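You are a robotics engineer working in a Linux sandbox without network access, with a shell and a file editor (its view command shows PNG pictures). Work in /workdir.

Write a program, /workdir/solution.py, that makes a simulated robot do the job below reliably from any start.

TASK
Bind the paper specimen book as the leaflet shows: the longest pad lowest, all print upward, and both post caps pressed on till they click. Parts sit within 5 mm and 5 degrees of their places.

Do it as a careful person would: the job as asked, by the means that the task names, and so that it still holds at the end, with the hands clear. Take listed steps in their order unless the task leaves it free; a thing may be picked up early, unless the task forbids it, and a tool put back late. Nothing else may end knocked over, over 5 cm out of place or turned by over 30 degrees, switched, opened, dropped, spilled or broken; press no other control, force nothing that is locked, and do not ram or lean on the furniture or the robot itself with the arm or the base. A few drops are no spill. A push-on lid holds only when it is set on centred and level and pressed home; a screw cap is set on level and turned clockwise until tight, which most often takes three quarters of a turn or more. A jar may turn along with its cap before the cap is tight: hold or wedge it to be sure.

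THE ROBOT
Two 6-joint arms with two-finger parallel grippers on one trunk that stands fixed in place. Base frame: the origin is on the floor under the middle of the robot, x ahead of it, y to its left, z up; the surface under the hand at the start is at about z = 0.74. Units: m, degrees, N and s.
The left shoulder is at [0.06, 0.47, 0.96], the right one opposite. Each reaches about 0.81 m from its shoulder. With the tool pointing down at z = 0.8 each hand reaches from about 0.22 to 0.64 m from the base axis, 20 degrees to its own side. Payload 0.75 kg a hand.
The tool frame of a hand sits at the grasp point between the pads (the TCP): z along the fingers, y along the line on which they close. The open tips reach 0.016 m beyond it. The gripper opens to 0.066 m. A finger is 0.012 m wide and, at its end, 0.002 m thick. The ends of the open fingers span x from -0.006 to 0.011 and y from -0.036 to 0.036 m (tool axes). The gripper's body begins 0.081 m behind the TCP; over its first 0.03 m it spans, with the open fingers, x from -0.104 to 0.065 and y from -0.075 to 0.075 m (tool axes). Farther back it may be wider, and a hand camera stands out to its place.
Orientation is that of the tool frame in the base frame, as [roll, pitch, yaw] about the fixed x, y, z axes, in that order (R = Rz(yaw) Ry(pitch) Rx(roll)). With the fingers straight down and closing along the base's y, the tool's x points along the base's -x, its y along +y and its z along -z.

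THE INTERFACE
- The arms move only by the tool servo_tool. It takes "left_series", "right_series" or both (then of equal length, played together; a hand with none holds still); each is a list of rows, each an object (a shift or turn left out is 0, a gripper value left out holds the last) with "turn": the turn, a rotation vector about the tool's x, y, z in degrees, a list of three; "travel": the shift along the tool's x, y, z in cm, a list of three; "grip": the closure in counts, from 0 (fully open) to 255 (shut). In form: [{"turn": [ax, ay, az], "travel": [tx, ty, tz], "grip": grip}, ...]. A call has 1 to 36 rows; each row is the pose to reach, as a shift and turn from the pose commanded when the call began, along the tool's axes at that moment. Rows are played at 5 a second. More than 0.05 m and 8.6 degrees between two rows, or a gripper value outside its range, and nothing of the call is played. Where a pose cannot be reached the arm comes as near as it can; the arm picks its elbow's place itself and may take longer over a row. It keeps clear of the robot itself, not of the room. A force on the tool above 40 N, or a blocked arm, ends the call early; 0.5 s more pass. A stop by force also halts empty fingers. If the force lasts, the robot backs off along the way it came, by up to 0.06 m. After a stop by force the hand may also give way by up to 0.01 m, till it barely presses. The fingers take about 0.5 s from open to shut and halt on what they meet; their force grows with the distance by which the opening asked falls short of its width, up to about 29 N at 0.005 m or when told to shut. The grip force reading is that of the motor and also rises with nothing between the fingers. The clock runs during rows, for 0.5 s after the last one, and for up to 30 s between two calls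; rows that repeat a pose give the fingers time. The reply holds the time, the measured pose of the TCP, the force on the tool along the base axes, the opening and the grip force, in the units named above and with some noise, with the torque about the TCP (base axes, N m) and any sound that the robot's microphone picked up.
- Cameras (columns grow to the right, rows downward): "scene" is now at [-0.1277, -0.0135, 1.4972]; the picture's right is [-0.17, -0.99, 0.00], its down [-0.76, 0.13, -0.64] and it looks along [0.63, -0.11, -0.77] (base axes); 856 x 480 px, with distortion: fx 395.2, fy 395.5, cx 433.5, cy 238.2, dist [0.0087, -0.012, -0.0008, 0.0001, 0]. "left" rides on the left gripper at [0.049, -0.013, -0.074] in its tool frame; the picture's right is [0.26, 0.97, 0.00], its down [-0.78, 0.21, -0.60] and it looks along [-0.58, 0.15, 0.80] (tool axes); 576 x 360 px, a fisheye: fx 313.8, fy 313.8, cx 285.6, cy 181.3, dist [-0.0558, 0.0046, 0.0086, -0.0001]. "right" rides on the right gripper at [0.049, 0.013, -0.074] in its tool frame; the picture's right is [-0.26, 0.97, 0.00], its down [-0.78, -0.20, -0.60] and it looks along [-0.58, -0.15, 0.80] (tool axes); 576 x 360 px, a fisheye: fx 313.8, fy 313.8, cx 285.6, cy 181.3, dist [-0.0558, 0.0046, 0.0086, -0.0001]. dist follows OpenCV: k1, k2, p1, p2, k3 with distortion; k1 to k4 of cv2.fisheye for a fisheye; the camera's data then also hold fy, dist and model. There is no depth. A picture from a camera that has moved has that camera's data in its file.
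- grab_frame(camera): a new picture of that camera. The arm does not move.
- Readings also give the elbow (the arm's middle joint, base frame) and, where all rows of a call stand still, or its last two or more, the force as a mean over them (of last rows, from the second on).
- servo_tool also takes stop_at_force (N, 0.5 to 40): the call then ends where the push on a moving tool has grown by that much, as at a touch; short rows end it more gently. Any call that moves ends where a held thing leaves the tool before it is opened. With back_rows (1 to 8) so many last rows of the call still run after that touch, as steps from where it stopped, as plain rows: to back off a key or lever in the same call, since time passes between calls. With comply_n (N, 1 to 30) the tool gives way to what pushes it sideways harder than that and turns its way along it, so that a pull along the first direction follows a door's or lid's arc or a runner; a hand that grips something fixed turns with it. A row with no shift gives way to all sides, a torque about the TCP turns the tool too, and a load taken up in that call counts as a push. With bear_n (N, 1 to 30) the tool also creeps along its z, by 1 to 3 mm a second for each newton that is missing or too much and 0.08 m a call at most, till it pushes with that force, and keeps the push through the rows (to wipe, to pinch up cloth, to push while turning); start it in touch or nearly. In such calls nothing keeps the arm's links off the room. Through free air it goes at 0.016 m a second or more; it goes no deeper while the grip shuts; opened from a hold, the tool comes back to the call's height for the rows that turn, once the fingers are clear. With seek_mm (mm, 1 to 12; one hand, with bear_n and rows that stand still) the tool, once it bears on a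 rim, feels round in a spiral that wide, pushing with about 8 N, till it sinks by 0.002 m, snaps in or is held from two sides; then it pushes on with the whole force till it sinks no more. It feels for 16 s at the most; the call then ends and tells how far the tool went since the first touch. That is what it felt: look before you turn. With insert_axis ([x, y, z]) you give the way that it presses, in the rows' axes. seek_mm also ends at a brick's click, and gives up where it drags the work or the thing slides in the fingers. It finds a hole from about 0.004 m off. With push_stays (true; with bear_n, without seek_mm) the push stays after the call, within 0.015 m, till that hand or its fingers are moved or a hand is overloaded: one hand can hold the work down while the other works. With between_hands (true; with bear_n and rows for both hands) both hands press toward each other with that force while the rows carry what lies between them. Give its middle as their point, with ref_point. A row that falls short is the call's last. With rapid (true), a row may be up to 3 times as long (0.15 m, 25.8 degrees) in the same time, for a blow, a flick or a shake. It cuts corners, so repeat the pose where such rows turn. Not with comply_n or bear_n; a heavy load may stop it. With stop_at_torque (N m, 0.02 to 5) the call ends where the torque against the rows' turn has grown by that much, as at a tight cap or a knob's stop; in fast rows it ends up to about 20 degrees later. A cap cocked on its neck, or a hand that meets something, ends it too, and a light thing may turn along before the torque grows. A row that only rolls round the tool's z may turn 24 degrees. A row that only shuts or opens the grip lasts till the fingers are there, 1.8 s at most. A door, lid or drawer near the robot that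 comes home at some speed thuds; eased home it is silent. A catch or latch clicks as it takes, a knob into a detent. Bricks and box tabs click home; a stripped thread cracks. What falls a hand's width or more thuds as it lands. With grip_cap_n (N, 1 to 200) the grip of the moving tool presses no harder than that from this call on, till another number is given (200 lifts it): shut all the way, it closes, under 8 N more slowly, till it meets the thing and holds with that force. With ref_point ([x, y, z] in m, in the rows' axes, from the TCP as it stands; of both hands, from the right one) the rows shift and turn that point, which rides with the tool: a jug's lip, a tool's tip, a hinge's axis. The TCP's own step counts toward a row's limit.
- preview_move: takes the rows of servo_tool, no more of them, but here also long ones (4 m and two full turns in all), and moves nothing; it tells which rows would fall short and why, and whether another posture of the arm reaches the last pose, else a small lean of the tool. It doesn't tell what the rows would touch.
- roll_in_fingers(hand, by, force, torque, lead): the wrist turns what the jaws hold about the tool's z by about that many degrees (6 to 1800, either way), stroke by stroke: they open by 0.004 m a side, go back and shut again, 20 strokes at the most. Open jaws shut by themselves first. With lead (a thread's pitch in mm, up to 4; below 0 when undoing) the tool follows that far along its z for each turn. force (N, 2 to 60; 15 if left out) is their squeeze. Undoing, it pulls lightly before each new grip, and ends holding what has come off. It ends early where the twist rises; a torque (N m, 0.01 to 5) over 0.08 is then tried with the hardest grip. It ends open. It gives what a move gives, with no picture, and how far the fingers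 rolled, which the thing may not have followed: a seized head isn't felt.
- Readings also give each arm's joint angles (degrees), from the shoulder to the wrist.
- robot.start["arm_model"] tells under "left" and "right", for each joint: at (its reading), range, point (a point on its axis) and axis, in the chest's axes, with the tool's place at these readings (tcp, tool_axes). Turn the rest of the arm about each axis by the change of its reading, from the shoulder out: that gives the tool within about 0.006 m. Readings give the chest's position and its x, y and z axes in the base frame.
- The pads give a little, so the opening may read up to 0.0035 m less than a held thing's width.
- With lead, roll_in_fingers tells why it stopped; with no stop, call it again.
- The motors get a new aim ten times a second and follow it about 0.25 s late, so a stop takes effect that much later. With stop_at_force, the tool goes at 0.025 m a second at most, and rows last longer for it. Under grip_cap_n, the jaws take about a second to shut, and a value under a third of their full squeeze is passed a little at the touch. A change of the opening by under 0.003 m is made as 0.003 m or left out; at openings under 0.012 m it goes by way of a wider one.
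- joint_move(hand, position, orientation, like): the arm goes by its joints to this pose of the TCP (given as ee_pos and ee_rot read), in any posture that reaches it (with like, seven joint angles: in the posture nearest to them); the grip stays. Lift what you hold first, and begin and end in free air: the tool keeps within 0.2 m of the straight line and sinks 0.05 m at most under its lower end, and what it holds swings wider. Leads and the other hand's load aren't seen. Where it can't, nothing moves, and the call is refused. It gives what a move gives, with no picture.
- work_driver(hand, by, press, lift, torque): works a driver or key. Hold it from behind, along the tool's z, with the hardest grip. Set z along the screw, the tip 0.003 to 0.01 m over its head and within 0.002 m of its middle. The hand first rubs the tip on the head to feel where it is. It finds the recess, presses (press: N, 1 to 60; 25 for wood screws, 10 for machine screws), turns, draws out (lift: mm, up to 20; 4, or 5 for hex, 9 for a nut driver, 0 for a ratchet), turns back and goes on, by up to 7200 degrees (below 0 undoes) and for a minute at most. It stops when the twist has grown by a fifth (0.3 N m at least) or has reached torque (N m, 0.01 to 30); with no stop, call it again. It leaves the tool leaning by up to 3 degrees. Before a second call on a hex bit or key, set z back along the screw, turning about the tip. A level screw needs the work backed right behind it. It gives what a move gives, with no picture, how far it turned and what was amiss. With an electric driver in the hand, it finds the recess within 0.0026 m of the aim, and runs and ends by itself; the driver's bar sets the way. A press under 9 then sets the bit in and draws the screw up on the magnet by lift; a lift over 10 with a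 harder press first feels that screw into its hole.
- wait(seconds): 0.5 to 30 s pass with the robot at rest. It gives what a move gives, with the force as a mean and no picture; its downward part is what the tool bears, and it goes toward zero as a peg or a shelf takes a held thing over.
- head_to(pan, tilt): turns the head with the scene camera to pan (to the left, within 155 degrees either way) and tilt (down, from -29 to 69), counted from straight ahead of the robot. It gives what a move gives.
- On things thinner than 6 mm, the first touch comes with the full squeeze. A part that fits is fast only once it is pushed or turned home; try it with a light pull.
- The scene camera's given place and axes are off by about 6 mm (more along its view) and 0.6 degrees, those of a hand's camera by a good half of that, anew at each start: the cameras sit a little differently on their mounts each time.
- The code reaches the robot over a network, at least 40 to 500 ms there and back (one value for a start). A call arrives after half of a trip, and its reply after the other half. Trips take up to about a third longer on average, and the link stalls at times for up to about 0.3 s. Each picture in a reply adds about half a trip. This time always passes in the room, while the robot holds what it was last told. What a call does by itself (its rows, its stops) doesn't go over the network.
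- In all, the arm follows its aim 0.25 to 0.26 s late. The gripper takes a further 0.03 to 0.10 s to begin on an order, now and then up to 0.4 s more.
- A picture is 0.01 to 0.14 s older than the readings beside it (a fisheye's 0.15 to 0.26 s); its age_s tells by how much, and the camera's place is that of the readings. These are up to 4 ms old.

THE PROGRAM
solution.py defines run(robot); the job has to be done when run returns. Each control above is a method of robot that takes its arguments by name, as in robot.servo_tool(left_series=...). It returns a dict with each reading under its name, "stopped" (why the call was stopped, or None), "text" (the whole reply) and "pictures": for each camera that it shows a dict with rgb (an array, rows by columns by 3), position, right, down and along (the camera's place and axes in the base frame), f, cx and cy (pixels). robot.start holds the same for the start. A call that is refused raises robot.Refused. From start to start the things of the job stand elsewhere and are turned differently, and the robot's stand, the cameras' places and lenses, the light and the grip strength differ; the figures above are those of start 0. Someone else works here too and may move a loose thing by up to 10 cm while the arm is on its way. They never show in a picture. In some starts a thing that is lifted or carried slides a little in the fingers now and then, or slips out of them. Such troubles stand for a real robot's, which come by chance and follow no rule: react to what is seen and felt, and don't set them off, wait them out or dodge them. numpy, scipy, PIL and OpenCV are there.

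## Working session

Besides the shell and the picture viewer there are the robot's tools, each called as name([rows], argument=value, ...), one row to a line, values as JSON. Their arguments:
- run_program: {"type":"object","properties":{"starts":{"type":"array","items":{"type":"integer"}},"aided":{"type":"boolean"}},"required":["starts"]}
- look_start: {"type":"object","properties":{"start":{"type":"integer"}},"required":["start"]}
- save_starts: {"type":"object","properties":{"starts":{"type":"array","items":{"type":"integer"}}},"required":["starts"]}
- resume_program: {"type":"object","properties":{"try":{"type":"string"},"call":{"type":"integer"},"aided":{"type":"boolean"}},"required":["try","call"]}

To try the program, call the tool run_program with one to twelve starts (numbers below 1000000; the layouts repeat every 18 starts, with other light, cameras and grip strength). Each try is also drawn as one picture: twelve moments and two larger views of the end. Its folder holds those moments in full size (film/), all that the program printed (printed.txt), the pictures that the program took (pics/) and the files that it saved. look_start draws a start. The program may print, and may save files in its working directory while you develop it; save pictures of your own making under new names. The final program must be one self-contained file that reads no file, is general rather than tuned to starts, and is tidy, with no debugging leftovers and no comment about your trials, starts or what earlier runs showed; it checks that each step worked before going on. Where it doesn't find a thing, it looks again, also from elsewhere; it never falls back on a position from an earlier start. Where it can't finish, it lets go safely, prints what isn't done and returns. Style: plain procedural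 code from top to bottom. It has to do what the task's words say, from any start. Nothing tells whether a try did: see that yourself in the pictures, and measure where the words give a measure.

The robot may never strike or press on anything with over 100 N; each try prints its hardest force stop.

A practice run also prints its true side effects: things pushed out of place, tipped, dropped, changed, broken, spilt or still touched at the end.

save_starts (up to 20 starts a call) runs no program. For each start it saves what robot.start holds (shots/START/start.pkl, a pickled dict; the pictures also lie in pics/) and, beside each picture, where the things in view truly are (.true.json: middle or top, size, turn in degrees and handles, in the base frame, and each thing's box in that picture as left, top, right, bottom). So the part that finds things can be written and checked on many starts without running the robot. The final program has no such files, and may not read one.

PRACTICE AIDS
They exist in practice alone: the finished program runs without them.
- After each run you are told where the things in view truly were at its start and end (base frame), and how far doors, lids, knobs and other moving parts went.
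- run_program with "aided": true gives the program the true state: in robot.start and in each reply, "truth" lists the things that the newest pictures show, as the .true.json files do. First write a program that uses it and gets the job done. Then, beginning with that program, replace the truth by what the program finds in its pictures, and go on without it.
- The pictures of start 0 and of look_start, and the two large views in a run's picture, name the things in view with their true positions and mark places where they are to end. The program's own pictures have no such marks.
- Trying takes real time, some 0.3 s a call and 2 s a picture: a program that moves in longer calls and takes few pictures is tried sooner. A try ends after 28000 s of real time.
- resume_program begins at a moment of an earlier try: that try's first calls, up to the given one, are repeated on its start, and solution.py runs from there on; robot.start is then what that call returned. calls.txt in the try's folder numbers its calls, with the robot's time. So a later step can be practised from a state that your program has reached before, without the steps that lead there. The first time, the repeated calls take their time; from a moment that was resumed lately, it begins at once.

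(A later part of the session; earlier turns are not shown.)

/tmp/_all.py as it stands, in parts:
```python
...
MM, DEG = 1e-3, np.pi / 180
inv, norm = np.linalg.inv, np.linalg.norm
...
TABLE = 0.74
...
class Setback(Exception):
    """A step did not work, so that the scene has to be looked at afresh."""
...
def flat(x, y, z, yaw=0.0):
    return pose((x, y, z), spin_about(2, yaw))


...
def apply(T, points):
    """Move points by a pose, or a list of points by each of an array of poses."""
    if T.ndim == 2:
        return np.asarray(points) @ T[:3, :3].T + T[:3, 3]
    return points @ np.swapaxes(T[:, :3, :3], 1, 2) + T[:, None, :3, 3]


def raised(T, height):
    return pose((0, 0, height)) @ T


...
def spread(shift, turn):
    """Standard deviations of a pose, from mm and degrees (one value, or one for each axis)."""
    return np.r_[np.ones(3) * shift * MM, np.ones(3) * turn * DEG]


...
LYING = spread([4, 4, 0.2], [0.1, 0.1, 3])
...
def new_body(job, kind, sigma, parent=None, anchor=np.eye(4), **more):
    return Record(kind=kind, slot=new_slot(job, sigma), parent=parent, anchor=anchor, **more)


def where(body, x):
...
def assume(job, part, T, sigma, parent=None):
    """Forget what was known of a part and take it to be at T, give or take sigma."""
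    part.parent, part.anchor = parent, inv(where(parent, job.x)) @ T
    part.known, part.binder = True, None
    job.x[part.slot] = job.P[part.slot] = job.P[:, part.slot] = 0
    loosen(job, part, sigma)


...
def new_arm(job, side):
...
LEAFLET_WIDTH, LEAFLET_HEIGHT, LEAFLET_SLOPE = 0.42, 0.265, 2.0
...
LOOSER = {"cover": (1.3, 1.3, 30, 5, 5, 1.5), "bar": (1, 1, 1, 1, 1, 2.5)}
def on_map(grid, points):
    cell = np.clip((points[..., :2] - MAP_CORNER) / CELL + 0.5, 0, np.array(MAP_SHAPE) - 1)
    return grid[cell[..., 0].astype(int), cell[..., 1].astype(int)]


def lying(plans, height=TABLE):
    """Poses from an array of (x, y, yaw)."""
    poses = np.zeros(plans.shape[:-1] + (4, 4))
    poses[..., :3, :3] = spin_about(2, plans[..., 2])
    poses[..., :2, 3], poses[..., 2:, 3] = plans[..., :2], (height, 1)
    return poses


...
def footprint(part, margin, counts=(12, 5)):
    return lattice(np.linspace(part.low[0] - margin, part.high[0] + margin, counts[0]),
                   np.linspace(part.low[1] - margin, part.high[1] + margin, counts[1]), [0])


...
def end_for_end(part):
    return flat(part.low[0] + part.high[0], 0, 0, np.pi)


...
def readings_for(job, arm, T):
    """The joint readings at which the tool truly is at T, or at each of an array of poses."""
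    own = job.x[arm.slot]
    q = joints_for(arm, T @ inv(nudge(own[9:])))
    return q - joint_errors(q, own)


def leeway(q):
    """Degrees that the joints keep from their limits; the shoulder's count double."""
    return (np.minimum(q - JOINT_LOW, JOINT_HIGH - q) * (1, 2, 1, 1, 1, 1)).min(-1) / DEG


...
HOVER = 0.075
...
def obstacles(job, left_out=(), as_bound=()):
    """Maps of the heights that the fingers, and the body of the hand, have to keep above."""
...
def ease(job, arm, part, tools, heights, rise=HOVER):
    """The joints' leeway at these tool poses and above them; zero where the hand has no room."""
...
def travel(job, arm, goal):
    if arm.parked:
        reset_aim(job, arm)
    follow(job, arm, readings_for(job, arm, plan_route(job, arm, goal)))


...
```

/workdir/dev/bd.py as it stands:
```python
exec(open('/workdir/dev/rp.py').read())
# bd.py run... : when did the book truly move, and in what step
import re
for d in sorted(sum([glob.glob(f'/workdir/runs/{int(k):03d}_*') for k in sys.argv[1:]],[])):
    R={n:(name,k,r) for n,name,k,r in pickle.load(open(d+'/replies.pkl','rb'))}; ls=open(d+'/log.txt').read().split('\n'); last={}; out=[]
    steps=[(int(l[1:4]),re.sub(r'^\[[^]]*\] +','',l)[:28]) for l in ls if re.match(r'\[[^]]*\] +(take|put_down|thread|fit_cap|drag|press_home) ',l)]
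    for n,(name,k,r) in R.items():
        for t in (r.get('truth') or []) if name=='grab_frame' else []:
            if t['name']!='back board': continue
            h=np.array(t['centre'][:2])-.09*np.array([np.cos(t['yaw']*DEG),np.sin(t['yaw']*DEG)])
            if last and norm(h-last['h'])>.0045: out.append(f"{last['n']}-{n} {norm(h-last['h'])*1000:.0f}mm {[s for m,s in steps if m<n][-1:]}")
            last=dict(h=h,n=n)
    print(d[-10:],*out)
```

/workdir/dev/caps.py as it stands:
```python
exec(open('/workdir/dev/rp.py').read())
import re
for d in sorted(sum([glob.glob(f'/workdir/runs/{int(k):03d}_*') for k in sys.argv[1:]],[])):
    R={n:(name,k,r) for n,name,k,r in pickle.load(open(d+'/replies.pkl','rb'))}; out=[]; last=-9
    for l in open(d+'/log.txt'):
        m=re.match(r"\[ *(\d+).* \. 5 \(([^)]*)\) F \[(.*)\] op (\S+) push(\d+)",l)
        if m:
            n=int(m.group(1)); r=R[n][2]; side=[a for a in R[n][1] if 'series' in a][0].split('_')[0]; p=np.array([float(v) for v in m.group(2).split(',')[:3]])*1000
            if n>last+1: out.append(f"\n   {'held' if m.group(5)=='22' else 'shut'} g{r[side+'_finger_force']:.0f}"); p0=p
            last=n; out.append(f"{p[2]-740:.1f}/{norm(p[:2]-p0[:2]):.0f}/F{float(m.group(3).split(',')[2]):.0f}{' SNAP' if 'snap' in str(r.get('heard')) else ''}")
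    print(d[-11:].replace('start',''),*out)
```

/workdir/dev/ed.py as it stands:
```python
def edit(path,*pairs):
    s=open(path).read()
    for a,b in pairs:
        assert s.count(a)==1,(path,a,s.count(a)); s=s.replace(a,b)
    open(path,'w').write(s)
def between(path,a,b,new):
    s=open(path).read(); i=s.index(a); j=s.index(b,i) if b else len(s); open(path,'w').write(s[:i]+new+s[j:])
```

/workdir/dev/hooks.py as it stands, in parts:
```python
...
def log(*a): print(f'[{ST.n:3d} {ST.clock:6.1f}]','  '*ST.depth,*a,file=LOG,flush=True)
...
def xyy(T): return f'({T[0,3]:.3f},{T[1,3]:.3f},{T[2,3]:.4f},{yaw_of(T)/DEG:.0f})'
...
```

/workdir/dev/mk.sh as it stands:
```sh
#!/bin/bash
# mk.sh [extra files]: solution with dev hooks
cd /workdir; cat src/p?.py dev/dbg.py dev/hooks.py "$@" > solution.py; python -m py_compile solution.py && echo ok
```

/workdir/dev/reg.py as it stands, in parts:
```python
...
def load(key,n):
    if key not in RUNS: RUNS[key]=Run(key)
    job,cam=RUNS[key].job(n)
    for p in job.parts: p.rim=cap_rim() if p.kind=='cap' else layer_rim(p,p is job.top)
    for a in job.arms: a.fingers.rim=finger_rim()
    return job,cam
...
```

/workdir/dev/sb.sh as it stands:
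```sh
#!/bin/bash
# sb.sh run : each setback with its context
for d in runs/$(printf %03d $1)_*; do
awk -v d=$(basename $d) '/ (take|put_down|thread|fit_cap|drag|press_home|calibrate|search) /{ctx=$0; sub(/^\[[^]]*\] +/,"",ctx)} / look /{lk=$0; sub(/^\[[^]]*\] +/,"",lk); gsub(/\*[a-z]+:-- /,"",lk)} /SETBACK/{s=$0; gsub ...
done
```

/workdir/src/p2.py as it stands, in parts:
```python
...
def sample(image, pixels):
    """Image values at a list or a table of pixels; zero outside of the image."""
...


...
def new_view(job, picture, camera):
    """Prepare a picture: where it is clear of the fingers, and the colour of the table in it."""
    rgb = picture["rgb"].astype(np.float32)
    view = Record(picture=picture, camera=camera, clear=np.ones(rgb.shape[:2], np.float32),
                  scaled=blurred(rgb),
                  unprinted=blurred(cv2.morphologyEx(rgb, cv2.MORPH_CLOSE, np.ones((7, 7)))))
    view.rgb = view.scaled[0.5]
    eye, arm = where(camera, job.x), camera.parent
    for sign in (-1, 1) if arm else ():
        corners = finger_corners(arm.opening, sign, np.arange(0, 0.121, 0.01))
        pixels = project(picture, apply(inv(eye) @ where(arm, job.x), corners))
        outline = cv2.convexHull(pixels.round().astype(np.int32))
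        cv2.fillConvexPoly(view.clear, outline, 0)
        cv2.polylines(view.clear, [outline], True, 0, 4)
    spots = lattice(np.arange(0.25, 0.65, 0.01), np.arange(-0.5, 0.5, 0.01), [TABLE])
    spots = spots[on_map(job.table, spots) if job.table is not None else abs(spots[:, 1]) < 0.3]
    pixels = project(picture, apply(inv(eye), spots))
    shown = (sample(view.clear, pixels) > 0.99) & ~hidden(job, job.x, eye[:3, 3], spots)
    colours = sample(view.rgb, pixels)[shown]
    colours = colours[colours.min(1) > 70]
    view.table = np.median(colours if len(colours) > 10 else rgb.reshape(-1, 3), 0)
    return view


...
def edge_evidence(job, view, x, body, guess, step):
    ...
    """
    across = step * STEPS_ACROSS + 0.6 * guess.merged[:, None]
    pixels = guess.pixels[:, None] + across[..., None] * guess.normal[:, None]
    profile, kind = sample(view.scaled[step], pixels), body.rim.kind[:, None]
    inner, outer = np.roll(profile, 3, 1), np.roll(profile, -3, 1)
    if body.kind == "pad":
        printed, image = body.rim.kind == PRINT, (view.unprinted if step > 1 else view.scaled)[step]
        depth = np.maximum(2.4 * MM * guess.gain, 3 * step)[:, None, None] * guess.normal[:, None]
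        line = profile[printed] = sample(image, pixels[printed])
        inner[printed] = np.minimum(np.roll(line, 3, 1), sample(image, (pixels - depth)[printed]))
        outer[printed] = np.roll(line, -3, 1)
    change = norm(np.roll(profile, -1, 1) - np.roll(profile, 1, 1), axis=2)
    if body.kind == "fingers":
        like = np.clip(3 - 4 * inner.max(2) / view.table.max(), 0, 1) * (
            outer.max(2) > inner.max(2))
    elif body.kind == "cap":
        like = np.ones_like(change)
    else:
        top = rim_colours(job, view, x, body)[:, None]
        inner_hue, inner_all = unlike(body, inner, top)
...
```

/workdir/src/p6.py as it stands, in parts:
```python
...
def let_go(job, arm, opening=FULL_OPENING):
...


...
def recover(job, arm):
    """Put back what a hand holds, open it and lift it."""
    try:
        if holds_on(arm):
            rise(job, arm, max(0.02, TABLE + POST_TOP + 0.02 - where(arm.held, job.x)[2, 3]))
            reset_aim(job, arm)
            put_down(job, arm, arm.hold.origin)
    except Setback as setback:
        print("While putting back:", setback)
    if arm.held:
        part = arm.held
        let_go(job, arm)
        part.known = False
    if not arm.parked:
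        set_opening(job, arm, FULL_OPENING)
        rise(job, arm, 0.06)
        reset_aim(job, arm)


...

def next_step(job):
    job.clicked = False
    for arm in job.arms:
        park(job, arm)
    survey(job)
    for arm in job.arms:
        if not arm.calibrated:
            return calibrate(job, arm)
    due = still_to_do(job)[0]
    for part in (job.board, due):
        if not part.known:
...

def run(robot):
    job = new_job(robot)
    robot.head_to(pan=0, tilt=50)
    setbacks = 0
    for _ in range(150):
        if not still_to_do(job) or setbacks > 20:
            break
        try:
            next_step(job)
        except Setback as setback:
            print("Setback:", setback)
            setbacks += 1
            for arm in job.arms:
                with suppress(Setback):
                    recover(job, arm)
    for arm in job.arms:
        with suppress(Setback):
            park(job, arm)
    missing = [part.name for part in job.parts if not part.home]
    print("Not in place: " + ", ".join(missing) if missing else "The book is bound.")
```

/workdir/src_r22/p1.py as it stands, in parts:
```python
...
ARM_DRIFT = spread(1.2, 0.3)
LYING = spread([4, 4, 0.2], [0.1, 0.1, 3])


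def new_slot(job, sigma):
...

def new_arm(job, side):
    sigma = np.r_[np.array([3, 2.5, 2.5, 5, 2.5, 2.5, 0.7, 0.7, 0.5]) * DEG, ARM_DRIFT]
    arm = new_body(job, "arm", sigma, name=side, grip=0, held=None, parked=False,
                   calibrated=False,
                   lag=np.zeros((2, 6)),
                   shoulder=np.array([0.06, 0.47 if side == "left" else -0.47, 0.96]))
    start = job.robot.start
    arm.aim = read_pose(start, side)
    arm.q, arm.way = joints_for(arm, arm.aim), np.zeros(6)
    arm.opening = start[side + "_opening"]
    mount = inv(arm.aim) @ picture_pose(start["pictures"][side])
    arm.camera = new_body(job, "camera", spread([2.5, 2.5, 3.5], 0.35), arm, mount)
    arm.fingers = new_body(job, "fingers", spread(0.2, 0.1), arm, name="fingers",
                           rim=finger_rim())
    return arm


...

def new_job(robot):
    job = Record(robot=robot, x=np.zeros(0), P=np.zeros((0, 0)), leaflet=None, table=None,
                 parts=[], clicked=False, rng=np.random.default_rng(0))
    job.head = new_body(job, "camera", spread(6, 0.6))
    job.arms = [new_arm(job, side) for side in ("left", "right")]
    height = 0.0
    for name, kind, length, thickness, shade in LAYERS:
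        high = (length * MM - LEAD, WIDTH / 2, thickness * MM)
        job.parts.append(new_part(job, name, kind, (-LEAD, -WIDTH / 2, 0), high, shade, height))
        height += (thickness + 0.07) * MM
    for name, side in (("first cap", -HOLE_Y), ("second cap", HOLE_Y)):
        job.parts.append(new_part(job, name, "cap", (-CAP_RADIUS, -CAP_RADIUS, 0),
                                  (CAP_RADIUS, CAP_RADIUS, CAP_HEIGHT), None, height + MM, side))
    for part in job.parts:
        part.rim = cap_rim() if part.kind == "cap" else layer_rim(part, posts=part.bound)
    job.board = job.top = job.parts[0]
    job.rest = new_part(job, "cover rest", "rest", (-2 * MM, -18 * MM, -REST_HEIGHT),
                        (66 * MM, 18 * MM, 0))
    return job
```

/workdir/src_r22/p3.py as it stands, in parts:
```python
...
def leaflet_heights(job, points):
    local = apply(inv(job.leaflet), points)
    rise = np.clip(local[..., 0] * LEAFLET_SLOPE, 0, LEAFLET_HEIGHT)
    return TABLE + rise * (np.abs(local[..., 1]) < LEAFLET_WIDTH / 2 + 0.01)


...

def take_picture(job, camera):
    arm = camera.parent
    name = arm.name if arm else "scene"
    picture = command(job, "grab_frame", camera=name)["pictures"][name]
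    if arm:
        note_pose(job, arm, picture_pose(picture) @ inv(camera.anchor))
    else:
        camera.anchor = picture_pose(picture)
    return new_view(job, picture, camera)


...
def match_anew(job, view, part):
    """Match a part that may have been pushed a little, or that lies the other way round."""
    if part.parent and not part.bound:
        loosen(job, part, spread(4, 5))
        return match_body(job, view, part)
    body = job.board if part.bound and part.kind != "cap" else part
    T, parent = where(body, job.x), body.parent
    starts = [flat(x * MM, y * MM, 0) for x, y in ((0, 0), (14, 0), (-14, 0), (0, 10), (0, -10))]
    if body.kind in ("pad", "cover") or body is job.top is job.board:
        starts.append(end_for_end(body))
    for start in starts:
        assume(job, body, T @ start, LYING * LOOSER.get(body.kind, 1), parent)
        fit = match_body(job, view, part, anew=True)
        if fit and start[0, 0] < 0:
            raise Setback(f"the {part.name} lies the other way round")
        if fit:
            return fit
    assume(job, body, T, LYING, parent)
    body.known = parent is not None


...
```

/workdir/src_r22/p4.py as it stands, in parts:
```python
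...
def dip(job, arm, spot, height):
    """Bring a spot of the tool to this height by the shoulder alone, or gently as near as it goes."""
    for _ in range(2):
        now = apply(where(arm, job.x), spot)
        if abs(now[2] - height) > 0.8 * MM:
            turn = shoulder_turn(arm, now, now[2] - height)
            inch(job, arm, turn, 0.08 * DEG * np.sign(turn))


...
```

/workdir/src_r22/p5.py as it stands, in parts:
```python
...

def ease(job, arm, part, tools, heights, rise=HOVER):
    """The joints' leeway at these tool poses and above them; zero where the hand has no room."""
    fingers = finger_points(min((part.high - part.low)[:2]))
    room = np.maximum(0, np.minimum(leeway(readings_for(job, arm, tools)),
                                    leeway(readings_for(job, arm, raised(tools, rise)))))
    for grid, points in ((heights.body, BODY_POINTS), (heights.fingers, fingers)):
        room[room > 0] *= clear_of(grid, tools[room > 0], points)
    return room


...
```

run_program(starts=[100,101,102,103,104,105,106,107,108,109,110,111], aided=true)

```text
start 100: the program ran to its end; ended at 971 s after 416 calls; force stops 0; side effects: none; picture: runs/023_start100/film.png
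truly, at the start (base frame, m): back board middle [0.444, 0.148, 0.775], turned -94.0 degrees; green paper pad middle [0.33, -0.041, 0.744], turned -92.0 degrees; pink paper pad middle [0.484, 0.368, 0.744], turned -87.0 degrees; blue paper pad middle [0.549, -0.095, 0.744], turned -107.0 degrees; yellow paper pad middle [0.599, 0.32, 0.744], turned -88.0 degrees; orange paper pad middle [0.403, 0.402, 0.744], turned -85.0 degrees; white paper pad middle [0.432, -0.071, 0.744], turned -101.0 degrees; front cover middle [0.355, 0.156, 0.753], turned -96.0 degrees; spine bar middle [0.33, 0.267, 0.744], turned 170.0 degrees; post cap middle [0.57, 0.104, 0.746], turned -73.0 degrees; post cap middle [0.528, 0.069, 0.746], turned -67.0 degrees
truly, at the end (base frame, m): back board middle [0.432, 0.155, 0.775], turned -89.0 degrees; green paper pad middle [0.433, 0.156, 0.748], turned -89.0 degrees; pink paper pad middle [0.433, 0.166, 0.756], turned -89.0 degrees; blue paper pad middle [0.432, 0.175, 0.764], turned -89.0 degrees; yellow paper pad middle [0.432, 0.185, 0.772], turned -89.0 degrees; orange paper pad middle [0.432, 0.195, 0.78], turned -90.0 degrees; white paper pad middle [0.432, 0.204, 0.788], turned -89.0 degrees; front cover middle [0.432, 0.214, 0.793], turned -89.0 degrees; spine bar middle [0.432, 0.245, 0.799], turned 90.0 degrees; post cap middle [0.449, 0.245, 0.81], turned 21.0 degrees; post cap middle [0.415, 0.245, 0.81], turned 164.0 degrees
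Setback: the blue pad is not where it was
The book is bound.

start 101: the program ran to its end; ended at 909 s after 373 calls; force stops 0; side effects: none; picture: runs/023_start101/film.png
truly, at the start (base frame, m): back board middle [0.481, 0.158, 0.775], turned -97.0 degrees; green paper pad middle [0.305, -0.169, 0.744], turned 95.0 degrees; pink paper pad middle [0.443, 0.387, 0.744], turned -103.0 degrees; blue paper pad middle [0.523, -0.081, 0.744], turned -91.0 degrees; yellow paper pad middle [0.591, 0.41, 0.744], turned -119.0 degrees; orange paper pad middle [0.342, 0.403, 0.744], turned -92.0 degrees; white paper pad middle [0.511, -0.243, 0.744], turned 76.0 degrees; front cover middle [0.387, 0.23, 0.753], turned -82.0 degrees; spine bar middle [0.342, 0.098, 0.744], turned 123.0 degrees; post cap middle [0.326, 0.241, 0.746], turned -2.0 degrees; post cap middle [0.409, 0.089, 0.746], turned 57.0 degrees; specimen book leaflet middle [0.731, 0.106, 0.873], turned -89.0 degrees
truly, at the end (base frame, m): back board middle [0.478, 0.162, 0.775], turned -95.0 degrees; green paper pad middle [0.479, 0.164, 0.748], turned -95.0 degrees; pink paper pad middle [0.479, 0.173, 0.756], turned -95.0 degrees; blue paper pad middle [0.481, 0.182, 0.764], turned -95.0 degrees; yellow paper pad middle [0.483, 0.192, 0.772], turned -94.0 degrees; orange paper pad middle [0.483, 0.201, 0.78], turned -94.0 degrees; white paper pad middle [0.483, 0.211, 0.788], turned -95.0 degrees; front cover middle [0.484, 0.221, 0.793], turned -95.0 degrees; spine bar middle [0.486, 0.251, 0.799], turned 85.0 degrees; post cap middle [0.47, 0.253, 0.81], turned -65.0 degrees; post cap middle [0.504, 0.25, 0.81], turned 109.0 degrees
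The book is bound.

start 102: the program ran to its end; ended at 762 s after 364 calls; force stops 0; side effects: none; picture: runs/023_start102/film.png
truly, at the start (base frame, m): back board middle [0.553, 0.202, 0.775], turned -83.0 degrees; green paper pad middle [0.391, -0.018, 0.744], turned -86.0 degrees; pink paper pad middle [0.433, 0.447, 0.744], turned -90.0 degrees; blue paper pad middle [0.605, -0.064, 0.744], turned -116.0 degrees; yellow paper pad middle [0.537, 0.463, 0.744], turned -68.0 degrees; orange paper pad middle [0.322, 0.518, 0.744], turned -81.0 degrees; white paper pad middle [0.48, 0.021, 0.744], turned -102.0 degrees; front cover middle [0.341, 0.367, 0.753], turned -88.0 degrees; spine bar middle [0.385, 0.287, 0.744], turned -74.0 degrees; post cap middle [0.359, 0.157, 0.746], turned 119.0 degrees; post cap middle [0.32, -0.138, 0.746], turned -158.0 degrees
truly, at the end (base frame, m): back board middle [0.55, 0.203, 0.775], turned -82.0 degrees; green paper pad middle [0.55, 0.204, 0.748], turned -83.0 degrees; pink paper pad middle [0.548, 0.214, 0.756], turned -82.0 degrees; blue paper pad middle [0.547, 0.223, 0.764], turned -82.0 degrees; yellow paper pad middle [0.546, 0.233, 0.772], turned -82.0 degrees; orange paper pad middle [0.545, 0.242, 0.78], turned -83.0 degrees; white paper pad middle [0.543, 0.252, 0.788], turned -83.0 degrees; front cover middle [0.543, 0.261, 0.793], turned -82.0 degrees; spine bar middle [0.539, 0.292, 0.799], turned -83.0 degrees; post cap middle [0.555, 0.294, 0.81], turned 69.0 degrees; post cap middle [0.521, 0.29, 0.81], turned 34.0 degrees; cover rest middle [0.341, 0.367, 0.746], turned -88.0 degrees
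The book is bound.

start 103: the program ran to its end; ended at 1031 s after 418 calls; force stops 0; side effects: none; picture: runs/023_start103/film.png
truly, at the start (base frame, m): back board middle [0.492, 0.145, 0.775], turned -87.0 degrees; green paper pad middle [0.349, -0.209, 0.744], turned -91.0 degrees; pink paper pad middle [0.432, 0.37, 0.744], turned -93.0 degrees; blue paper pad middle [0.657, -0.201, 0.744], turned 171.0 degrees; yellow paper pad middle [0.546, 0.374, 0.744], turned 58.0 degrees; orange paper pad middle [0.314, 0.374, 0.744], turned -79.0 degrees; white paper pad middle [0.465, -0.063, 0.744], turned -105.0 degrees; front cover middle [0.337, 0.143, 0.753], turned -90.0 degrees; spine bar middle [0.592, 0.058, 0.744], turned -55.0 degrees; post cap middle [0.545, -0.058, 0.746], turned -13.0 degrees; post cap middle [0.311, 0.22, 0.746], turned -123.0 degrees
truly, at the end (base frame, m): back board middle [0.484, 0.15, 0.775], turned -83.0 degrees; green paper pad middle [0.485, 0.151, 0.748], turned -82.0 degrees; pink paper pad middle [0.484, 0.161, 0.756], turned -82.0 degrees; blue paper pad middle [0.482, 0.171, 0.764], turned -82.0 degrees; yellow paper pad middle [0.481, 0.18, 0.772], turned -82.0 degrees; orange paper pad middle [0.48, 0.189, 0.78], turned -82.0 degrees; white paper pad middle [0.478, 0.199, 0.788], turned -82.0 degrees; front cover middle [0.477, 0.208, 0.793], turned -82.0 degrees; spine bar middle [0.473, 0.239, 0.799], turned 98.0 degrees; post cap middle [0.489, 0.241, 0.81], turned -119.0 degrees; post cap middle [0.456, 0.237, 0.81], turned -153.0 degrees
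Setback: the blue pad is not where it was
The book is bound.

start 104: the program ran to its end; ended at 1001 s after 448 calls; force stops 0; side effects: none; picture: runs/023_start104/film.png
truly, at the start (base frame, m): back board middle [0.463, 0.232, 0.775], turned -9.0 degrees; green paper pad middle [0.389, -0.227, 0.744], turned 37.0 degrees; pink paper pad middle [0.394, 0.401, 0.744], turned -94.0 degrees; blue paper pad middle [0.335, 0.011, 0.744], turned -166.0 degrees; yellow paper pad middle [0.512, 0.418, 0.744], turned 103.0 degrees; orange paper pad middle [0.271, 0.48, 0.744], turned -27.0 degrees; white paper pad middle [0.504, 0.094, 0.744], turned -71.0 degrees; front cover middle [0.303, 0.294, 0.753], turned -82.0 degrees; spine bar middle [0.331, 0.12, 0.744], turned 55.0 degrees; post cap middle [0.407, 0.091, 0.746], turned 50.0 degrees; post cap middle [0.449, -0.095, 0.746], turned -173.0 degrees; specimen book leaflet middle [0.725, 0.144, 0.873], turned -88.0 degrees
truly, at the end (base frame, m): back board middle [0.456, 0.237, 0.775], turned -9.0 degrees; green paper pad middle [0.454, 0.238, 0.748], turned -9.0 degrees; pink paper pad middle [0.445, 0.239, 0.756], turned -9.0 degrees; blue paper pad middle [0.435, 0.241, 0.764], turned -9.0 degrees; yellow paper pad middle [0.426, 0.242, 0.772], turned -9.0 degrees; orange paper pad middle [0.416, 0.244, 0.78], turned -9.0 degrees; white paper pad middle [0.407, 0.245, 0.788], turned -9.0 degrees; front cover middle [0.398, 0.247, 0.793], turned -9.0 degrees; spine bar middle [0.367, 0.251, 0.799], turned 171.0 degrees; post cap middle [0.364, 0.235, 0.81], turned -12.0 degrees; post cap middle [0.369, 0.268, 0.81], turned -8.0 degrees; cover rest middle [0.303, 0.294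, 0.746], turned -82.0 degrees
Setback: the left arm was stopped: stopped in row 5 (left hand): the held thing left the tool; the commanded pose is now the measured one
The book is bound.

start 105: the program ran to its end; ended at 1059 s after 454 calls; force stops 0; side effects: none; picture: runs/023_start105/film.png
truly, at the start (base frame, m): back board middle [0.439, 0.162, 0.775], turned -87.0 degrees; green paper pad middle [0.32, -0.195, 0.744], turned 113.0 degrees; pink paper pad middle [0.282, 0.132, 0.744], turned -90.0 degrees; blue paper pad middle [0.548, -0.019, 0.744], turned 107.0 degrees; yellow paper pad middle [0.514, 0.408, 0.744], turned -147.0 degrees; orange paper pad middle [0.38, 0.411, 0.744], turned -83.0 degrees; white paper pad middle [0.446, -0.069, 0.744], turned -98.0 degrees; front cover middle [0.36, 0.23, 0.753], turned -90.0 degrees; spine bar middle [0.579, 0.162, 0.744], turned -132.0 degrees; post cap middle [0.299, 0.325, 0.746], turned -46.0 degrees; post cap middle [0.38, -0.055, 0.746], turned -102.0 degrees
truly, at the end (base frame, m): back board middle [0.433, 0.171, 0.775], turned -85.0 degrees; green paper pad middle [0.433, 0.172, 0.748], turned -85.0 degrees; pink paper pad middle [0.433, 0.182, 0.756], turned -84.0 degrees; blue paper pad middle [0.432, 0.192, 0.764], turned -84.0 degrees; yellow paper pad middle [0.43, 0.201, 0.772], turned -85.0 degrees; orange paper pad middle [0.429, 0.21, 0.78], turned -85.0 degrees; white paper pad middle [0.428, 0.22, 0.788], turned -85.0 degrees; front cover middle [0.427, 0.229, 0.793], turned -85.0 degrees; spine bar middle [0.425, 0.26, 0.799], turned 95.0 degrees; post cap middle [0.408, 0.259, 0.81], turned -97.0 degrees; post cap middle [0.442, 0.262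, 0.81], turned 103.0 degrees; cover rest middle [0.36, 0.23, 0.746], turned -90.0 degrees
Setback: the pink pad is not where it was
The book is bound.

start 106: the program ran to its end; ended at 1059 s after 489 calls; force stops 0; side effects: none; picture: runs/023_start106/film.png
truly, at the start (base frame, m): back board middle [0.577, -0.001, 0.775], turned -163.0 degrees; green paper pad middle [0.393, -0.184, 0.744], turned 84.0 degrees; pink paper pad middle [0.488, 0.174, 0.744], turned -94.0 degrees; blue paper pad middle [0.61, -0.349, 0.744], turned -10.0 degrees; yellow paper pad middle [0.637, 0.178, 0.744], turned -95.0 degrees; orange paper pad middle [0.396, 0.334, 0.744], turned 18.0 degrees; white paper pad middle [0.591, -0.224, 0.744], turned -68.0 degrees; front cover middle [0.403, 0.077, 0.753], turned -99.0 degrees; spine bar middle [0.357, -0.026, 0.744], turned -74.0 degrees; post cap middle [0.489, -0.119, 0.746], turned 139.0 degrees; post cap middle [0.446, -0.005, 0.746], turned 86.0 degrees
truly, at the end (base frame, m): back board middle [0.436, -0.384, 0.775], turned -94.0 degrees; green paper pad middle [0.437, -0.382, 0.748], turned -93.0 degrees; pink paper pad middle [0.437, -0.373, 0.756], turned -93.0 degrees; blue paper pad middle [0.437, -0.363, 0.764], turned -94.0 degrees; yellow paper pad middle [0.438, -0.353, 0.772], turned -94.0 degrees; orange paper pad middle [0.439, -0.344, 0.78], turned -93.0 degrees; white paper pad middle [0.44, -0.334, 0.788], turned -93.0 degrees; front cover middle [0.44, -0.325, 0.793], turned -93.0 degrees; spine bar middle [0.442, -0.294, 0.799], turned -94.0 degrees; post cap middle [0.425, -0.293, 0.81], turned -131.0 degrees; post cap middle [0.459, -0.295, 0.81], turned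 47.0 degrees
Setback: the back board is not where it was
The book is bound.

start 107: the program ran to its end; ended at 1160 s after 518 calls; force stops 0; side effects: none; picture: runs/023_start107/film.png
truly, at the start (base frame, m): back board middle [0.599, 0.091, 0.775], turned 153.0 degrees; green paper pad middle [0.354, -0.176, 0.744], turned -91.0 degrees; pink paper pad middle [0.496, 0.299, 0.744], turned -100.0 degrees; blue paper pad middle [0.66, -0.308, 0.744], turned -173.0 degrees; yellow paper pad middle [0.616, 0.261, 0.744], turned -59.0 degrees; orange paper pad middle [0.371, 0.344, 0.744], turned -171.0 degrees; white paper pad middle [0.543, -0.158, 0.744], turned -63.0 degrees; front cover middle [0.406, 0.123, 0.753], turned -84.0 degrees; spine bar middle [0.423, -0.002, 0.744], turned -69.0 degrees; post cap middle [0.608, -0.05, 0.746], turned -32.0 degrees; post cap middle [0.444, -0.224, 0.746], turned -83.0 degrees
truly, at the end (base frame, m): back board middle [0.515, 0.505, 0.775], turned 127.0 degrees; green paper pad middle [0.515, 0.503, 0.748], turned 128.0 degrees; pink paper pad middle [0.521, 0.495, 0.756], turned 128.0 degrees; blue paper pad middle [0.527, 0.488, 0.764], turned 128.0 degrees; yellow paper pad middle [0.532, 0.48, 0.772], turned 128.0 degrees; orange paper pad middle [0.538, 0.473, 0.78], turned 128.0 degrees; white paper pad middle [0.544, 0.465, 0.788], turned 128.0 degrees; front cover middle [0.55, 0.458, 0.793], turned 128.0 degrees; spine bar middle [0.569, 0.433, 0.799], turned 127.0 degrees; post cap middle [0.555, 0.423, 0.81], turned -138.0 degrees; post cap middle [0.583, 0.444, 0.81], turned -150.0 degrees
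Setback: the blue pad lies the other way round
Setback: the second cap is not where it was
The book is bound.

start 108: the program ran to its end; ended at 908 s after 390 calls; force stops 0; side effects: none; picture: runs/023_start108/film.png
truly, at the start (base frame, m): back board middle [0.436, -0.169, 0.775], turned 92.0 degrees; green paper pad middle [0.309, -0.407, 0.744], turned -83.0 degrees; pink paper pad middle [0.423, 0.098, 0.744], turned -119.0 degrees; blue paper pad middle [0.553, -0.182, 0.744], turned -85.0 degrees; yellow paper pad middle [0.541, 0.052, 0.744], turned 86.0 degrees; orange paper pad middle [0.305, 0.114, 0.744], turned -86.0 degrees; white paper pad middle [0.434, -0.365, 0.744], turned -91.0 degrees; front cover middle [0.315, -0.061, 0.753], turned -72.0 degrees; spine bar middle [0.354, -0.234, 0.744], turned -137.0 degrees; post cap middle [0.423, -0.446, 0.746], turned -64.0 degrees; post cap middle [0.567, -0.332, 0.746], turned -6.0 degrees
truly, at the end (base frame, m): back board middle [0.424, -0.177, 0.775], turned 87.0 degrees; green paper pad middle [0.424, -0.179, 0.748], turned 87.0 degrees; pink paper pad middle [0.423, -0.188, 0.756], turned 87.0 degrees; blue paper pad middle [0.422, -0.198, 0.764], turned 87.0 degrees; yellow paper pad middle [0.422, -0.208, 0.772], turned 88.0 degrees; orange paper pad middle [0.422, -0.217, 0.78], turned 87.0 degrees; white paper pad middle [0.422, -0.226, 0.788], turned 87.0 degrees; front cover middle [0.421, -0.236, 0.793], turned 87.0 degrees; spine bar middle [0.419, -0.267, 0.799], turned -93.0 degrees; post cap middle [0.436, -0.268, 0.81], turned 18.0 degrees; post cap middle [0.402, -0.266, 0.81], turned -159.0 degrees; yellow tier card middle [0.378,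 0.855, 0.781], turned -90.0 degrees; orange tier card middle [0.426, 0.855, 0.793], turned -90.0 degrees; red tier card middle [0.474, 0.855, 0.804], turned -90.0 degrees
The book is bound.

start 109: the program ran to its end; ended at 933 s after 445 calls; force stops 0; side effects: none; picture: runs/023_start109/film.png
truly, at the start (base frame, m): back board middle [0.494, 0.115, 0.775], turned -89.0 degrees; green paper pad middle [0.367, -0.142, 0.744], turned -86.0 degrees; pink paper pad middle [0.497, 0.349, 0.744], turned -95.0 degrees; blue paper pad middle [0.663, -0.235, 0.744], turned -59.0 degrees; yellow paper pad middle [0.59, 0.201, 0.744], turned -86.0 degrees; orange paper pad middle [0.382, 0.386, 0.744], turned 44.0 degrees; white paper pad middle [0.504, -0.254, 0.744], turned -140.0 degrees; front cover middle [0.385, 0.094, 0.753], turned -116.0 degrees; spine bar middle [0.584, 0.053, 0.744], turned 158.0 degrees; post cap middle [0.446, -0.016, 0.746], turned 13.0 degrees; post cap middle [0.668, 0.243, 0.746], turned 136.0 degrees
truly, at the end (base frame, m): back board middle [0.488, 0.119, 0.775], turned -88.0 degrees; green paper pad middle [0.488, 0.121, 0.748], turned -88.0 degrees; pink paper pad middle [0.487, 0.131, 0.756], turned -88.0 degrees; blue paper pad middle [0.487, 0.14, 0.764], turned -88.0 degrees; yellow paper pad middle [0.487, 0.15, 0.772], turned -88.0 degrees; orange paper pad middle [0.487, 0.159, 0.78], turned -88.0 degrees; white paper pad middle [0.486, 0.169, 0.788], turned -88.0 degrees; front cover middle [0.486, 0.178, 0.793], turned -88.0 degrees; spine bar middle [0.484, 0.209, 0.799], turned -88.0 degrees; post cap middle [0.468, 0.208, 0.81], turned 109.0 degrees; post cap middle [0.501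, 0.21, 0.81], turned 103.0 degrees
Setback: the left arm was stopped: stopped in row 9 (left hand): the held thing left the tool; the commanded pose is now the measured one
The book is bound.

start 110: the program ran to its end; ended at 1321 s after 606 calls; force stops 0; side effects: none; picture: runs/023_start110/film.png
truly, at the start (base frame, m): back board middle [0.611, -0.099, 0.775], turned 121.0 degrees; green paper pad middle [0.434, -0.287, 0.744], turned 82.0 degrees; pink paper pad middle [0.542, 0.178, 0.744], turned -91.0 degrees; blue paper pad middle [0.662, -0.368, 0.744], turned 86.0 degrees; yellow paper pad middle [0.671, 0.187, 0.744], turned -144.0 degrees; orange paper pad middle [0.451, 0.201, 0.744], turned -84.0 degrees; white paper pad middle [0.544, -0.343, 0.744], turned -66.0 degrees; front cover middle [0.443, -0.063, 0.753], turned -94.0 degrees; spine bar middle [0.417, 0.052, 0.744], turned 119.0 degrees; post cap middle [0.483, -0.148, 0.746], turned -121.0 degrees; post cap middle [0.384, -0.148, 0.746], turned -66.0 degrees
truly, at the end (base frame, m): back board middle [0.506, 0.398, 0.775], turned 101.0 degrees; green paper pad middle [0.507, 0.395, 0.748], turned 101.0 degrees; pink paper pad middle [0.509, 0.386, 0.756], turned 101.0 degrees; blue paper pad middle [0.51, 0.377, 0.764], turned 101.0 degrees; yellow paper pad middle [0.513, 0.368, 0.772], turned 101.0 degrees; orange paper pad middle [0.514, 0.358, 0.78], turned 100.0 degrees; white paper pad middle [0.516, 0.349, 0.788], turned 101.0 degrees; front cover middle [0.518, 0.34, 0.793], turned 101.0 degrees; spine bar middle [0.524, 0.31, 0.799], turned -79.0 degrees; post cap middle [0.507, 0.306, 0.81], turned 169.0 degrees; post cap middle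 [0.54, 0.312, 0.81], turned 175.0 degrees
Setback: the left arm was stopped: stopped in row 6 (left hand): the held thing left the tool; the commanded pose is now the measured one
The book is bound.

start 111: the program ran to its end; ended at 793 s after 357 calls; force stops 0; side effects: none; picture: runs/023_start111/film.png
truly, at the start (base frame, m): back board middle [0.484, 0.207, 0.775], turned -90.0 degrees; green paper pad middle [0.348, -0.09, 0.744], turned -112.0 degrees; pink paper pad middle [0.429, 0.471, 0.744], turned -89.0 degrees; blue paper pad middle [0.469, 0.002, 0.744], turned 100.0 degrees; yellow paper pad middle [0.554, 0.487, 0.744], turned -85.0 degrees; orange paper pad middle [0.325, 0.508, 0.744], turned -55.0 degrees; white paper pad middle [0.334, 0.109, 0.744], turned 93.0 degrees; front cover middle [0.32, 0.28, 0.753], turned -77.0 degrees; spine bar middle [0.529, -0.166, 0.744], turned -157.0 degrees; post cap middle [0.556, 0.232, 0.746], turned 90.0 degrees; post cap middle [0.389, 0.193, 0.746], turned -7.0 degrees
truly, at the end (base frame, m): back board middle [0.473, 0.217, 0.775], turned -85.0 degrees; green paper pad middle [0.472, 0.218, 0.748], turned -85.0 degrees; pink paper pad middle [0.471, 0.228, 0.756], turned -85.0 degrees; blue paper pad middle [0.47, 0.237, 0.764], turned -85.0 degrees; yellow paper pad middle [0.47, 0.247, 0.772], turned -85.0 degrees; orange paper pad middle [0.469, 0.257, 0.78], turned -85.0 degrees; white paper pad middle [0.468, 0.266, 0.788], turned -86.0 degrees; front cover middle [0.467, 0.275, 0.793], turned -85.0 degrees; spine bar middle [0.465, 0.306, 0.799], turned 95.0 degrees; post cap middle [0.481, 0.308, 0.81], turned -22.0 degrees; post cap middle [0.448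, 0.305, 0.81], turned -63.0 degrees; cover rest middle [0.32, 0.28, 0.746], turned -77.0 degrees
The book is bound.
```

```bash
cd /workdir; export OMP_NUM_THREADS=1 OPENBLAS_NUM_THREADS=1; rm -rf src_r22; cp -r src src_r23; python dev/caps.py 23 | grep -vE "^023" | awk '{print $1,$2,$(NF-1),$NF}' | tr '\n' '|' | fold -w 220; echo; python dev/bd.py 23 | cut -c1-250; dev/sb.sh 23 | cut -c1-220; grep -h "END cpu" runs/023*/log.txt | awk '{print $NF}' | tr '\n' ' '
```

```text
23_100  23_100  23_100|held g33 62.2/5/F19 SNAP|held g33 65.9/1/F18 SNAP|23_101  23_101  23_101|held g21 62.9/4/F15 62.2/4/F26|shut g16 75.6/1/F16 SNAP|held g21 61.6/2/F15 SNAP|23_102  23_102  23_102|held g33 66.4/1/F21 
SNAP|held g33 66.6/0/F21 SNAP|23_103  23_103  23_103|held g22 64.3/2/F16 SNAP|held g22 63.3/4/F17 SNAP|23_104  23_104  23_104|held g28 69.0/1/F11 68.5/1/F21|shut g19 75.7/1/F21 SNAP|held g27 63.6/4/F20 62.3/6/F24|shut g2
1 75.7/1/F22 SNAP|23_105  23_105  23_105|held g33 66.5/1/F19 SNAP|held g33 66.3/1/F18 SNAP|23_106  23_106  23_106|held g29 64.4/1/F20 SNAP|held g28 67.6/0/F19 67.1/0/F21|shut g22 76.2/1/F22 SNAP|23_107  23_107  23_107|he
ld g33 68.1/1/F20 68.0/1/F22|shut g26 75.3/1/F25 SNAP|held g32 69.6/1/F11 SNAP|23_108  23_108  23_108|held g29 67.4/1/F19 SNAP|held g29 67.4/1/F18 SNAP|23_109  23_109  23_109|held g29 64.2/1/F16 SNAP|held g29 67.0/1/F18 
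SNAP|23_110  23_110  23_110|held g20 62.4/4/F19 61.9/4/F28|shut g14 76.6/0/F15 SNAP|held g20 63.0/3/F14 62.2/3/F24|shut g16 76.1/0/F13 SNAP|23_111  23_111  23_111|held g34 66.0/1/F20 SNAP|held g33 66.1/4/F20 SNAP|
3_start100
3_start101
3_start102
3_start103
3_start104
3_start105
3_start106 28-44 317mm ['put_down right (0.486,-0.239'] 44-47 65mm ['put_down right (0.486,-0.239']
3_start107 25-39 398mm ['put_down left (0.580,0.432,0']
3_start108
3_start109
3_start110 27-35 83mm ["drag right back board ('drag"] 40-54 427mm ['put_down left (0.538,0.306,0']
3_start111
100 [ 73] the blue pad is not where it was | take right blue pad ('carry', 0.069, 0, -18) | look finge:5/./././.  err[-48.4 -32.4  -0.1] yaw-1 ttilt0
103 [130] the blue pad is not where it was | take right blue pad ('carry', 0.069, 0, -35) | look finge:9/./././.  err[68.   2.4  0. ] yaw-2 ttilt0
104 [199] row 5 (left hand): the held thing left the tool | thread left | 
105 [ 91] the pink pad is not where it was | take left pink pad ('bind', 0.012, 0, 0) | look finge:9/./././.  err[-24.8 -62.8  -0.2] yaw-3 ttilt0
106 [ 47] the back board is not where it was | put_down right (0.486,-0.239,0.7400,-97) | look finge:9/./././.  err[33.5 53.5  0. ] yaw-1 ttilt0
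107 [133] the blue pad lies the other way round | take left blue pad ('bind', 0.01, 0, 0) | 
107 [454] the second cap is not where it was | take right second cap ('carry', 0.0, 240, -35) | look finge:9/./././.  err[ 29.8 -72.2  -0. ] yaw30 ttilt0
109 [100] row 9 (left hand): the held thing left the tool | thread left | 
110 [307] row 6 (left hand): the held thing left the tool | take left orange pad ('bind', 0.006, 0, 0) | 
73 60 59 74 73 86 85 93 70 80 108 55 
```

```bash
cd /workdir; cat src/p?.py > /tmp/s.py; awk 'length>100{print FILENAME": "FNR": "length}' src/p?.py; python -m pyflakes /tmp/s.py 2>&1 | head; python - <<'E'
import ast,re,collections
s=open('/tmp/s.py').read(); t=ast.parse(s)
names=[n.name for n in t.body if isinstance(n,(ast.FunctionDef,ast.ClassDef))]
for n in t.body:
    if isinstance(n,ast.Assign):
        for x in ast.walk(n.targets[0]):
            if isinstance(x,ast.Name): names.append(x.id)
use=collections.Counter(x.id for x in ast.walk(t) if isinstance(x,ast.Name) and isinstance(x.ctx,ast.Load))
print('unused',[n for n in names if not use[n]])
print('dups',[n for n,c in collections.Counter(names).items() if c>1])
for f in t.body:
    if isinstance(f,ast.FunctionDef):
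        loads={x.id for x in ast.walk(f) if isinstance(x,ast.Name) and isinstance(x.ctx,ast.Load)}
        st={x.id for x in ast.walk(f) if isinstance(x,ast.Name) and isinstance(x.ctx,ast.Store)}|{a.arg for a in f.args.args}
        if st-loads-{'_'}: print(f.name,'unused',st-loads-{'_'})
        if st&set(names): print(f.name,'shadows',st&set(names))
print('no doc:',[f.name for f in t.body if isinstance(f,ast.FunctionDef) and not ast.get_docstring(f) and f.end_lineno-f.lineno>7])
attrs=collections.Counter(x.attr for x in ast.walk(t) if isinstance(x,ast.Attribute) and isinstance(x.ctx,ast.Load))
kw={k.arg for c in ast.walk(t) if isinstance(c,ast.Call) and getattr(c.func,'id','') in('Record','new_body') for k in c.keywords if k.arg}
print('unread fields',[k for k in kw if not attrs[k]])
E
python - <<'E'
import json,glob,collections
c=collections.Counter()
for f in glob.glob('/workdir/shots/*/pics/*scene.true.json'):
    d=json.load(open(f)); d=d if isinstance(d,list) else d.get('things',d)
    for t in d: c[t['name'],t.get('tilt')]+=1
print(len(glob.glob('/workdir/shots/*')),{k:v for k,v in c.items() if k[1]})
E
```

```text
src/p4.py: 117: 102
python3.13: No module named pyflakes
unused ['run']
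dups []
new_view shadows {'outline'}
edge_evidence shadows {'line'}
leaflet_heights shadows {'rise'}
ease shadows {'rise'}
no doc: ['new_arm', 'new_job', 'take_picture', 'next_step', 'run']
unread fields []
36 {}
```

```bash
cd /workdir; cat > /tmp/e.py <<'E'
exec(open('/workdir/dev/ed.py').read())
P=lambda i:f'/workdir/src/p{i}.py'
edit(P(1),('''def new_arm(job, side):
''','''def new_arm(job, side):
    """An arm with its camera and fingers. Its errors are those of joint_errors, and a drift."""
'''),
('''    arm = new_body(job, "arm", sigma, name=side, grip=0, held=None, parked=False,
                   calibrated=False,
                   lag=np.zeros((2, 6)),
''','''    arm = new_body(job, "arm", sigma, name=side, grip=0, held=None, load=0.0, parked=False,
                   calibrated=False, lag=np.zeros((2, 6)),
'''),
('''def new_job(robot):
''','''def new_job(robot):
    """All that is known of the robot and the parts, which are listed in the order of binding."""
'''),
('''LYING = spread([4, 4, 0.2], [0.1, 0.1, 3])
''','''LYING = spread([4, 4, 0.2], [0.1, 0.1, 3])
ASKEW = spread([4, 4, 5], [5, 4, 3])
'''))
edit(P(2),('''        outline = cv2.convexHull(pixels.round().astype(np.int32))
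        cv2.fillConvexPoly(view.clear, outline, 0)
        cv2.polylines(view.clear, [outline], True, 0, 4)
''','''        hull = cv2.convexHull(pixels.round().astype(np.int32))
        cv2.fillConvexPoly(view.clear, hull, 0)
        cv2.polylines(view.clear, [hull], True, 0, 4)
'''),
('''        line = profile[printed] = sample(image, pixels[printed])
        inner[printed] = np.minimum(np.roll(line, 3, 1), sample(image, (pixels - depth)[printed]))
        outer[printed] = np.roll(line, -3, 1)
''','''        ink = profile[printed] = sample(image, pixels[printed])
        inner[printed] = np.minimum(np.roll(ink, 3, 1), sample(image, (pixels - depth)[printed]))
        outer[printed] = np.roll(ink, -3, 1)
'''))
edit(P(3),('''    rise = np.clip(local[..., 0] * LEAFLET_SLOPE, 0, LEAFLET_HEIGHT)
    return TABLE + rise * (''','''    height = np.clip(local[..., 0] * LEAFLET_SLOPE, 0, LEAFLET_HEIGHT)
    return TABLE + height * ('''),
('''def take_picture(job, camera):
''','''def take_picture(job, camera):
    """A new view from a camera, whose place is noted."""
'''),
('''    """Match a part that may have been pushed a little, or that lies the other way round."""
''','''    """Match a part that may have been pushed a little, or lie the other way round or askew."""
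'''),
('''    T, parent = where(body, job.x), body.parent
    starts = [flat(x * MM, y * MM, 0) for x, y in ((0, 0), (14, 0), (-14, 0), (0, 10), (0, -10))]
    if body.kind in ("pad", "cover") or body is job.top is job.board:
        starts.append(end_for_end(body))
    for start in starts:
        assume(job, body, T @ start, LYING * LOOSER.get(body.kind, 1), parent)
''','''    T, parent, usual = where(body, job.x), body.parent, LYING * LOOSER.get(body.kind, 1)
    starts = [(flat(x * MM, y * MM, 0), usual)
              for x, y in ((0, 0), (14, 0), (-14, 0), (0, 10), (0, -10))]
    if body.kind in ("pad", "cover") or body is job.top is job.board:
        starts.append((end_for_end(body), usual))
    if body.kind in ("pad", "cover", "bar"):
        starts.append((flat(0, 0, 4 * MM), ASKEW))
    for start, sigma in starts:
        assume(job, body, T @ start, sigma, parent)
'''))
edit(P(4),('''    """Bring a spot of the tool to this height by the shoulder alone, or gently as near as it goes."""''',
'''    """Bring a spot of the tool to this height by the shoulder alone, or gently to a touch."""'''))
edit(P(5),('def ease(job, arm, part, tools, heights, rise=HOVER):','def ease(job, arm, part, tools, heights, above=HOVER):'),
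('raised(tools, rise)','raised(tools, above)'))
edit(P(6),('''def next_step(job):
''','''def next_step(job):
    """Look over the table, and then bind, press or shift one part."""
'''),
('''def run(robot):
''','''def run(robot):
    """Go step by step, and after a setback start the step afresh."""
'''),
('''        except Setback as setback:
            print("Setback:", setback)''','''        except (Setback, np.linalg.LinAlgError) as setback:
            print("Setback:", setback)'''))
E
python /tmp/e.py; cat > dev/askew.py <<'E'

# dev test: let the first pad fall partly on a neighbour, then go on
_thread=thread; _std=still_to_do
def thread(job,arm):
    if getattr(job,'did',0) or arm.held.name!='pink pad': return _thread(job,arm)
    job.did=1; p=arm.held; rng=np.random.default_rng(int(abs(job.robot.start['left_ee_pos'][0])*1e4)); best=None
    others=[o for o in job.parts if not o.bound and o is not p and o.kind=='pad']
    H=obstacles(job,[p]+others); H2=obstacles(job,[p])
    places=lying(rng.uniform((0.28,-0.5,-np.pi),(0.58,0.5,np.pi),(200000,3))); F=footprint(p,0,(18,7))
    places=places[(on_map(H.fingers,apply(places,footprint(p,.01,(12,4))))==0).all(1)]
    share=(on_map(H2.fingers,apply(places,F))>0).mean(1); places=places[(share>.25)&(share<.45)]
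    places=places[leeway(readings_for(job,arm,raised(places@arm.hold.tool,.02)))>8]
    T=places[np.argmin(norm(apply(places-where(p,job.x),F),axis=2).max(1))]
    travel(job,arm,raised(T@arm.hold.tool,.022)); let_go(job,arm); assume(job,p,T,LYING); p.known=False; log('DROPPED',xyy(T))
    raise Setback('test drop')
def still_to_do(job): return [] if job.parts[4].bound else _std(job)
E
dev/mk.sh dev/askew.py; awk 'length>100{print FILENAME": "FNR": "length}' src/p?.py
```

```text
ok
```

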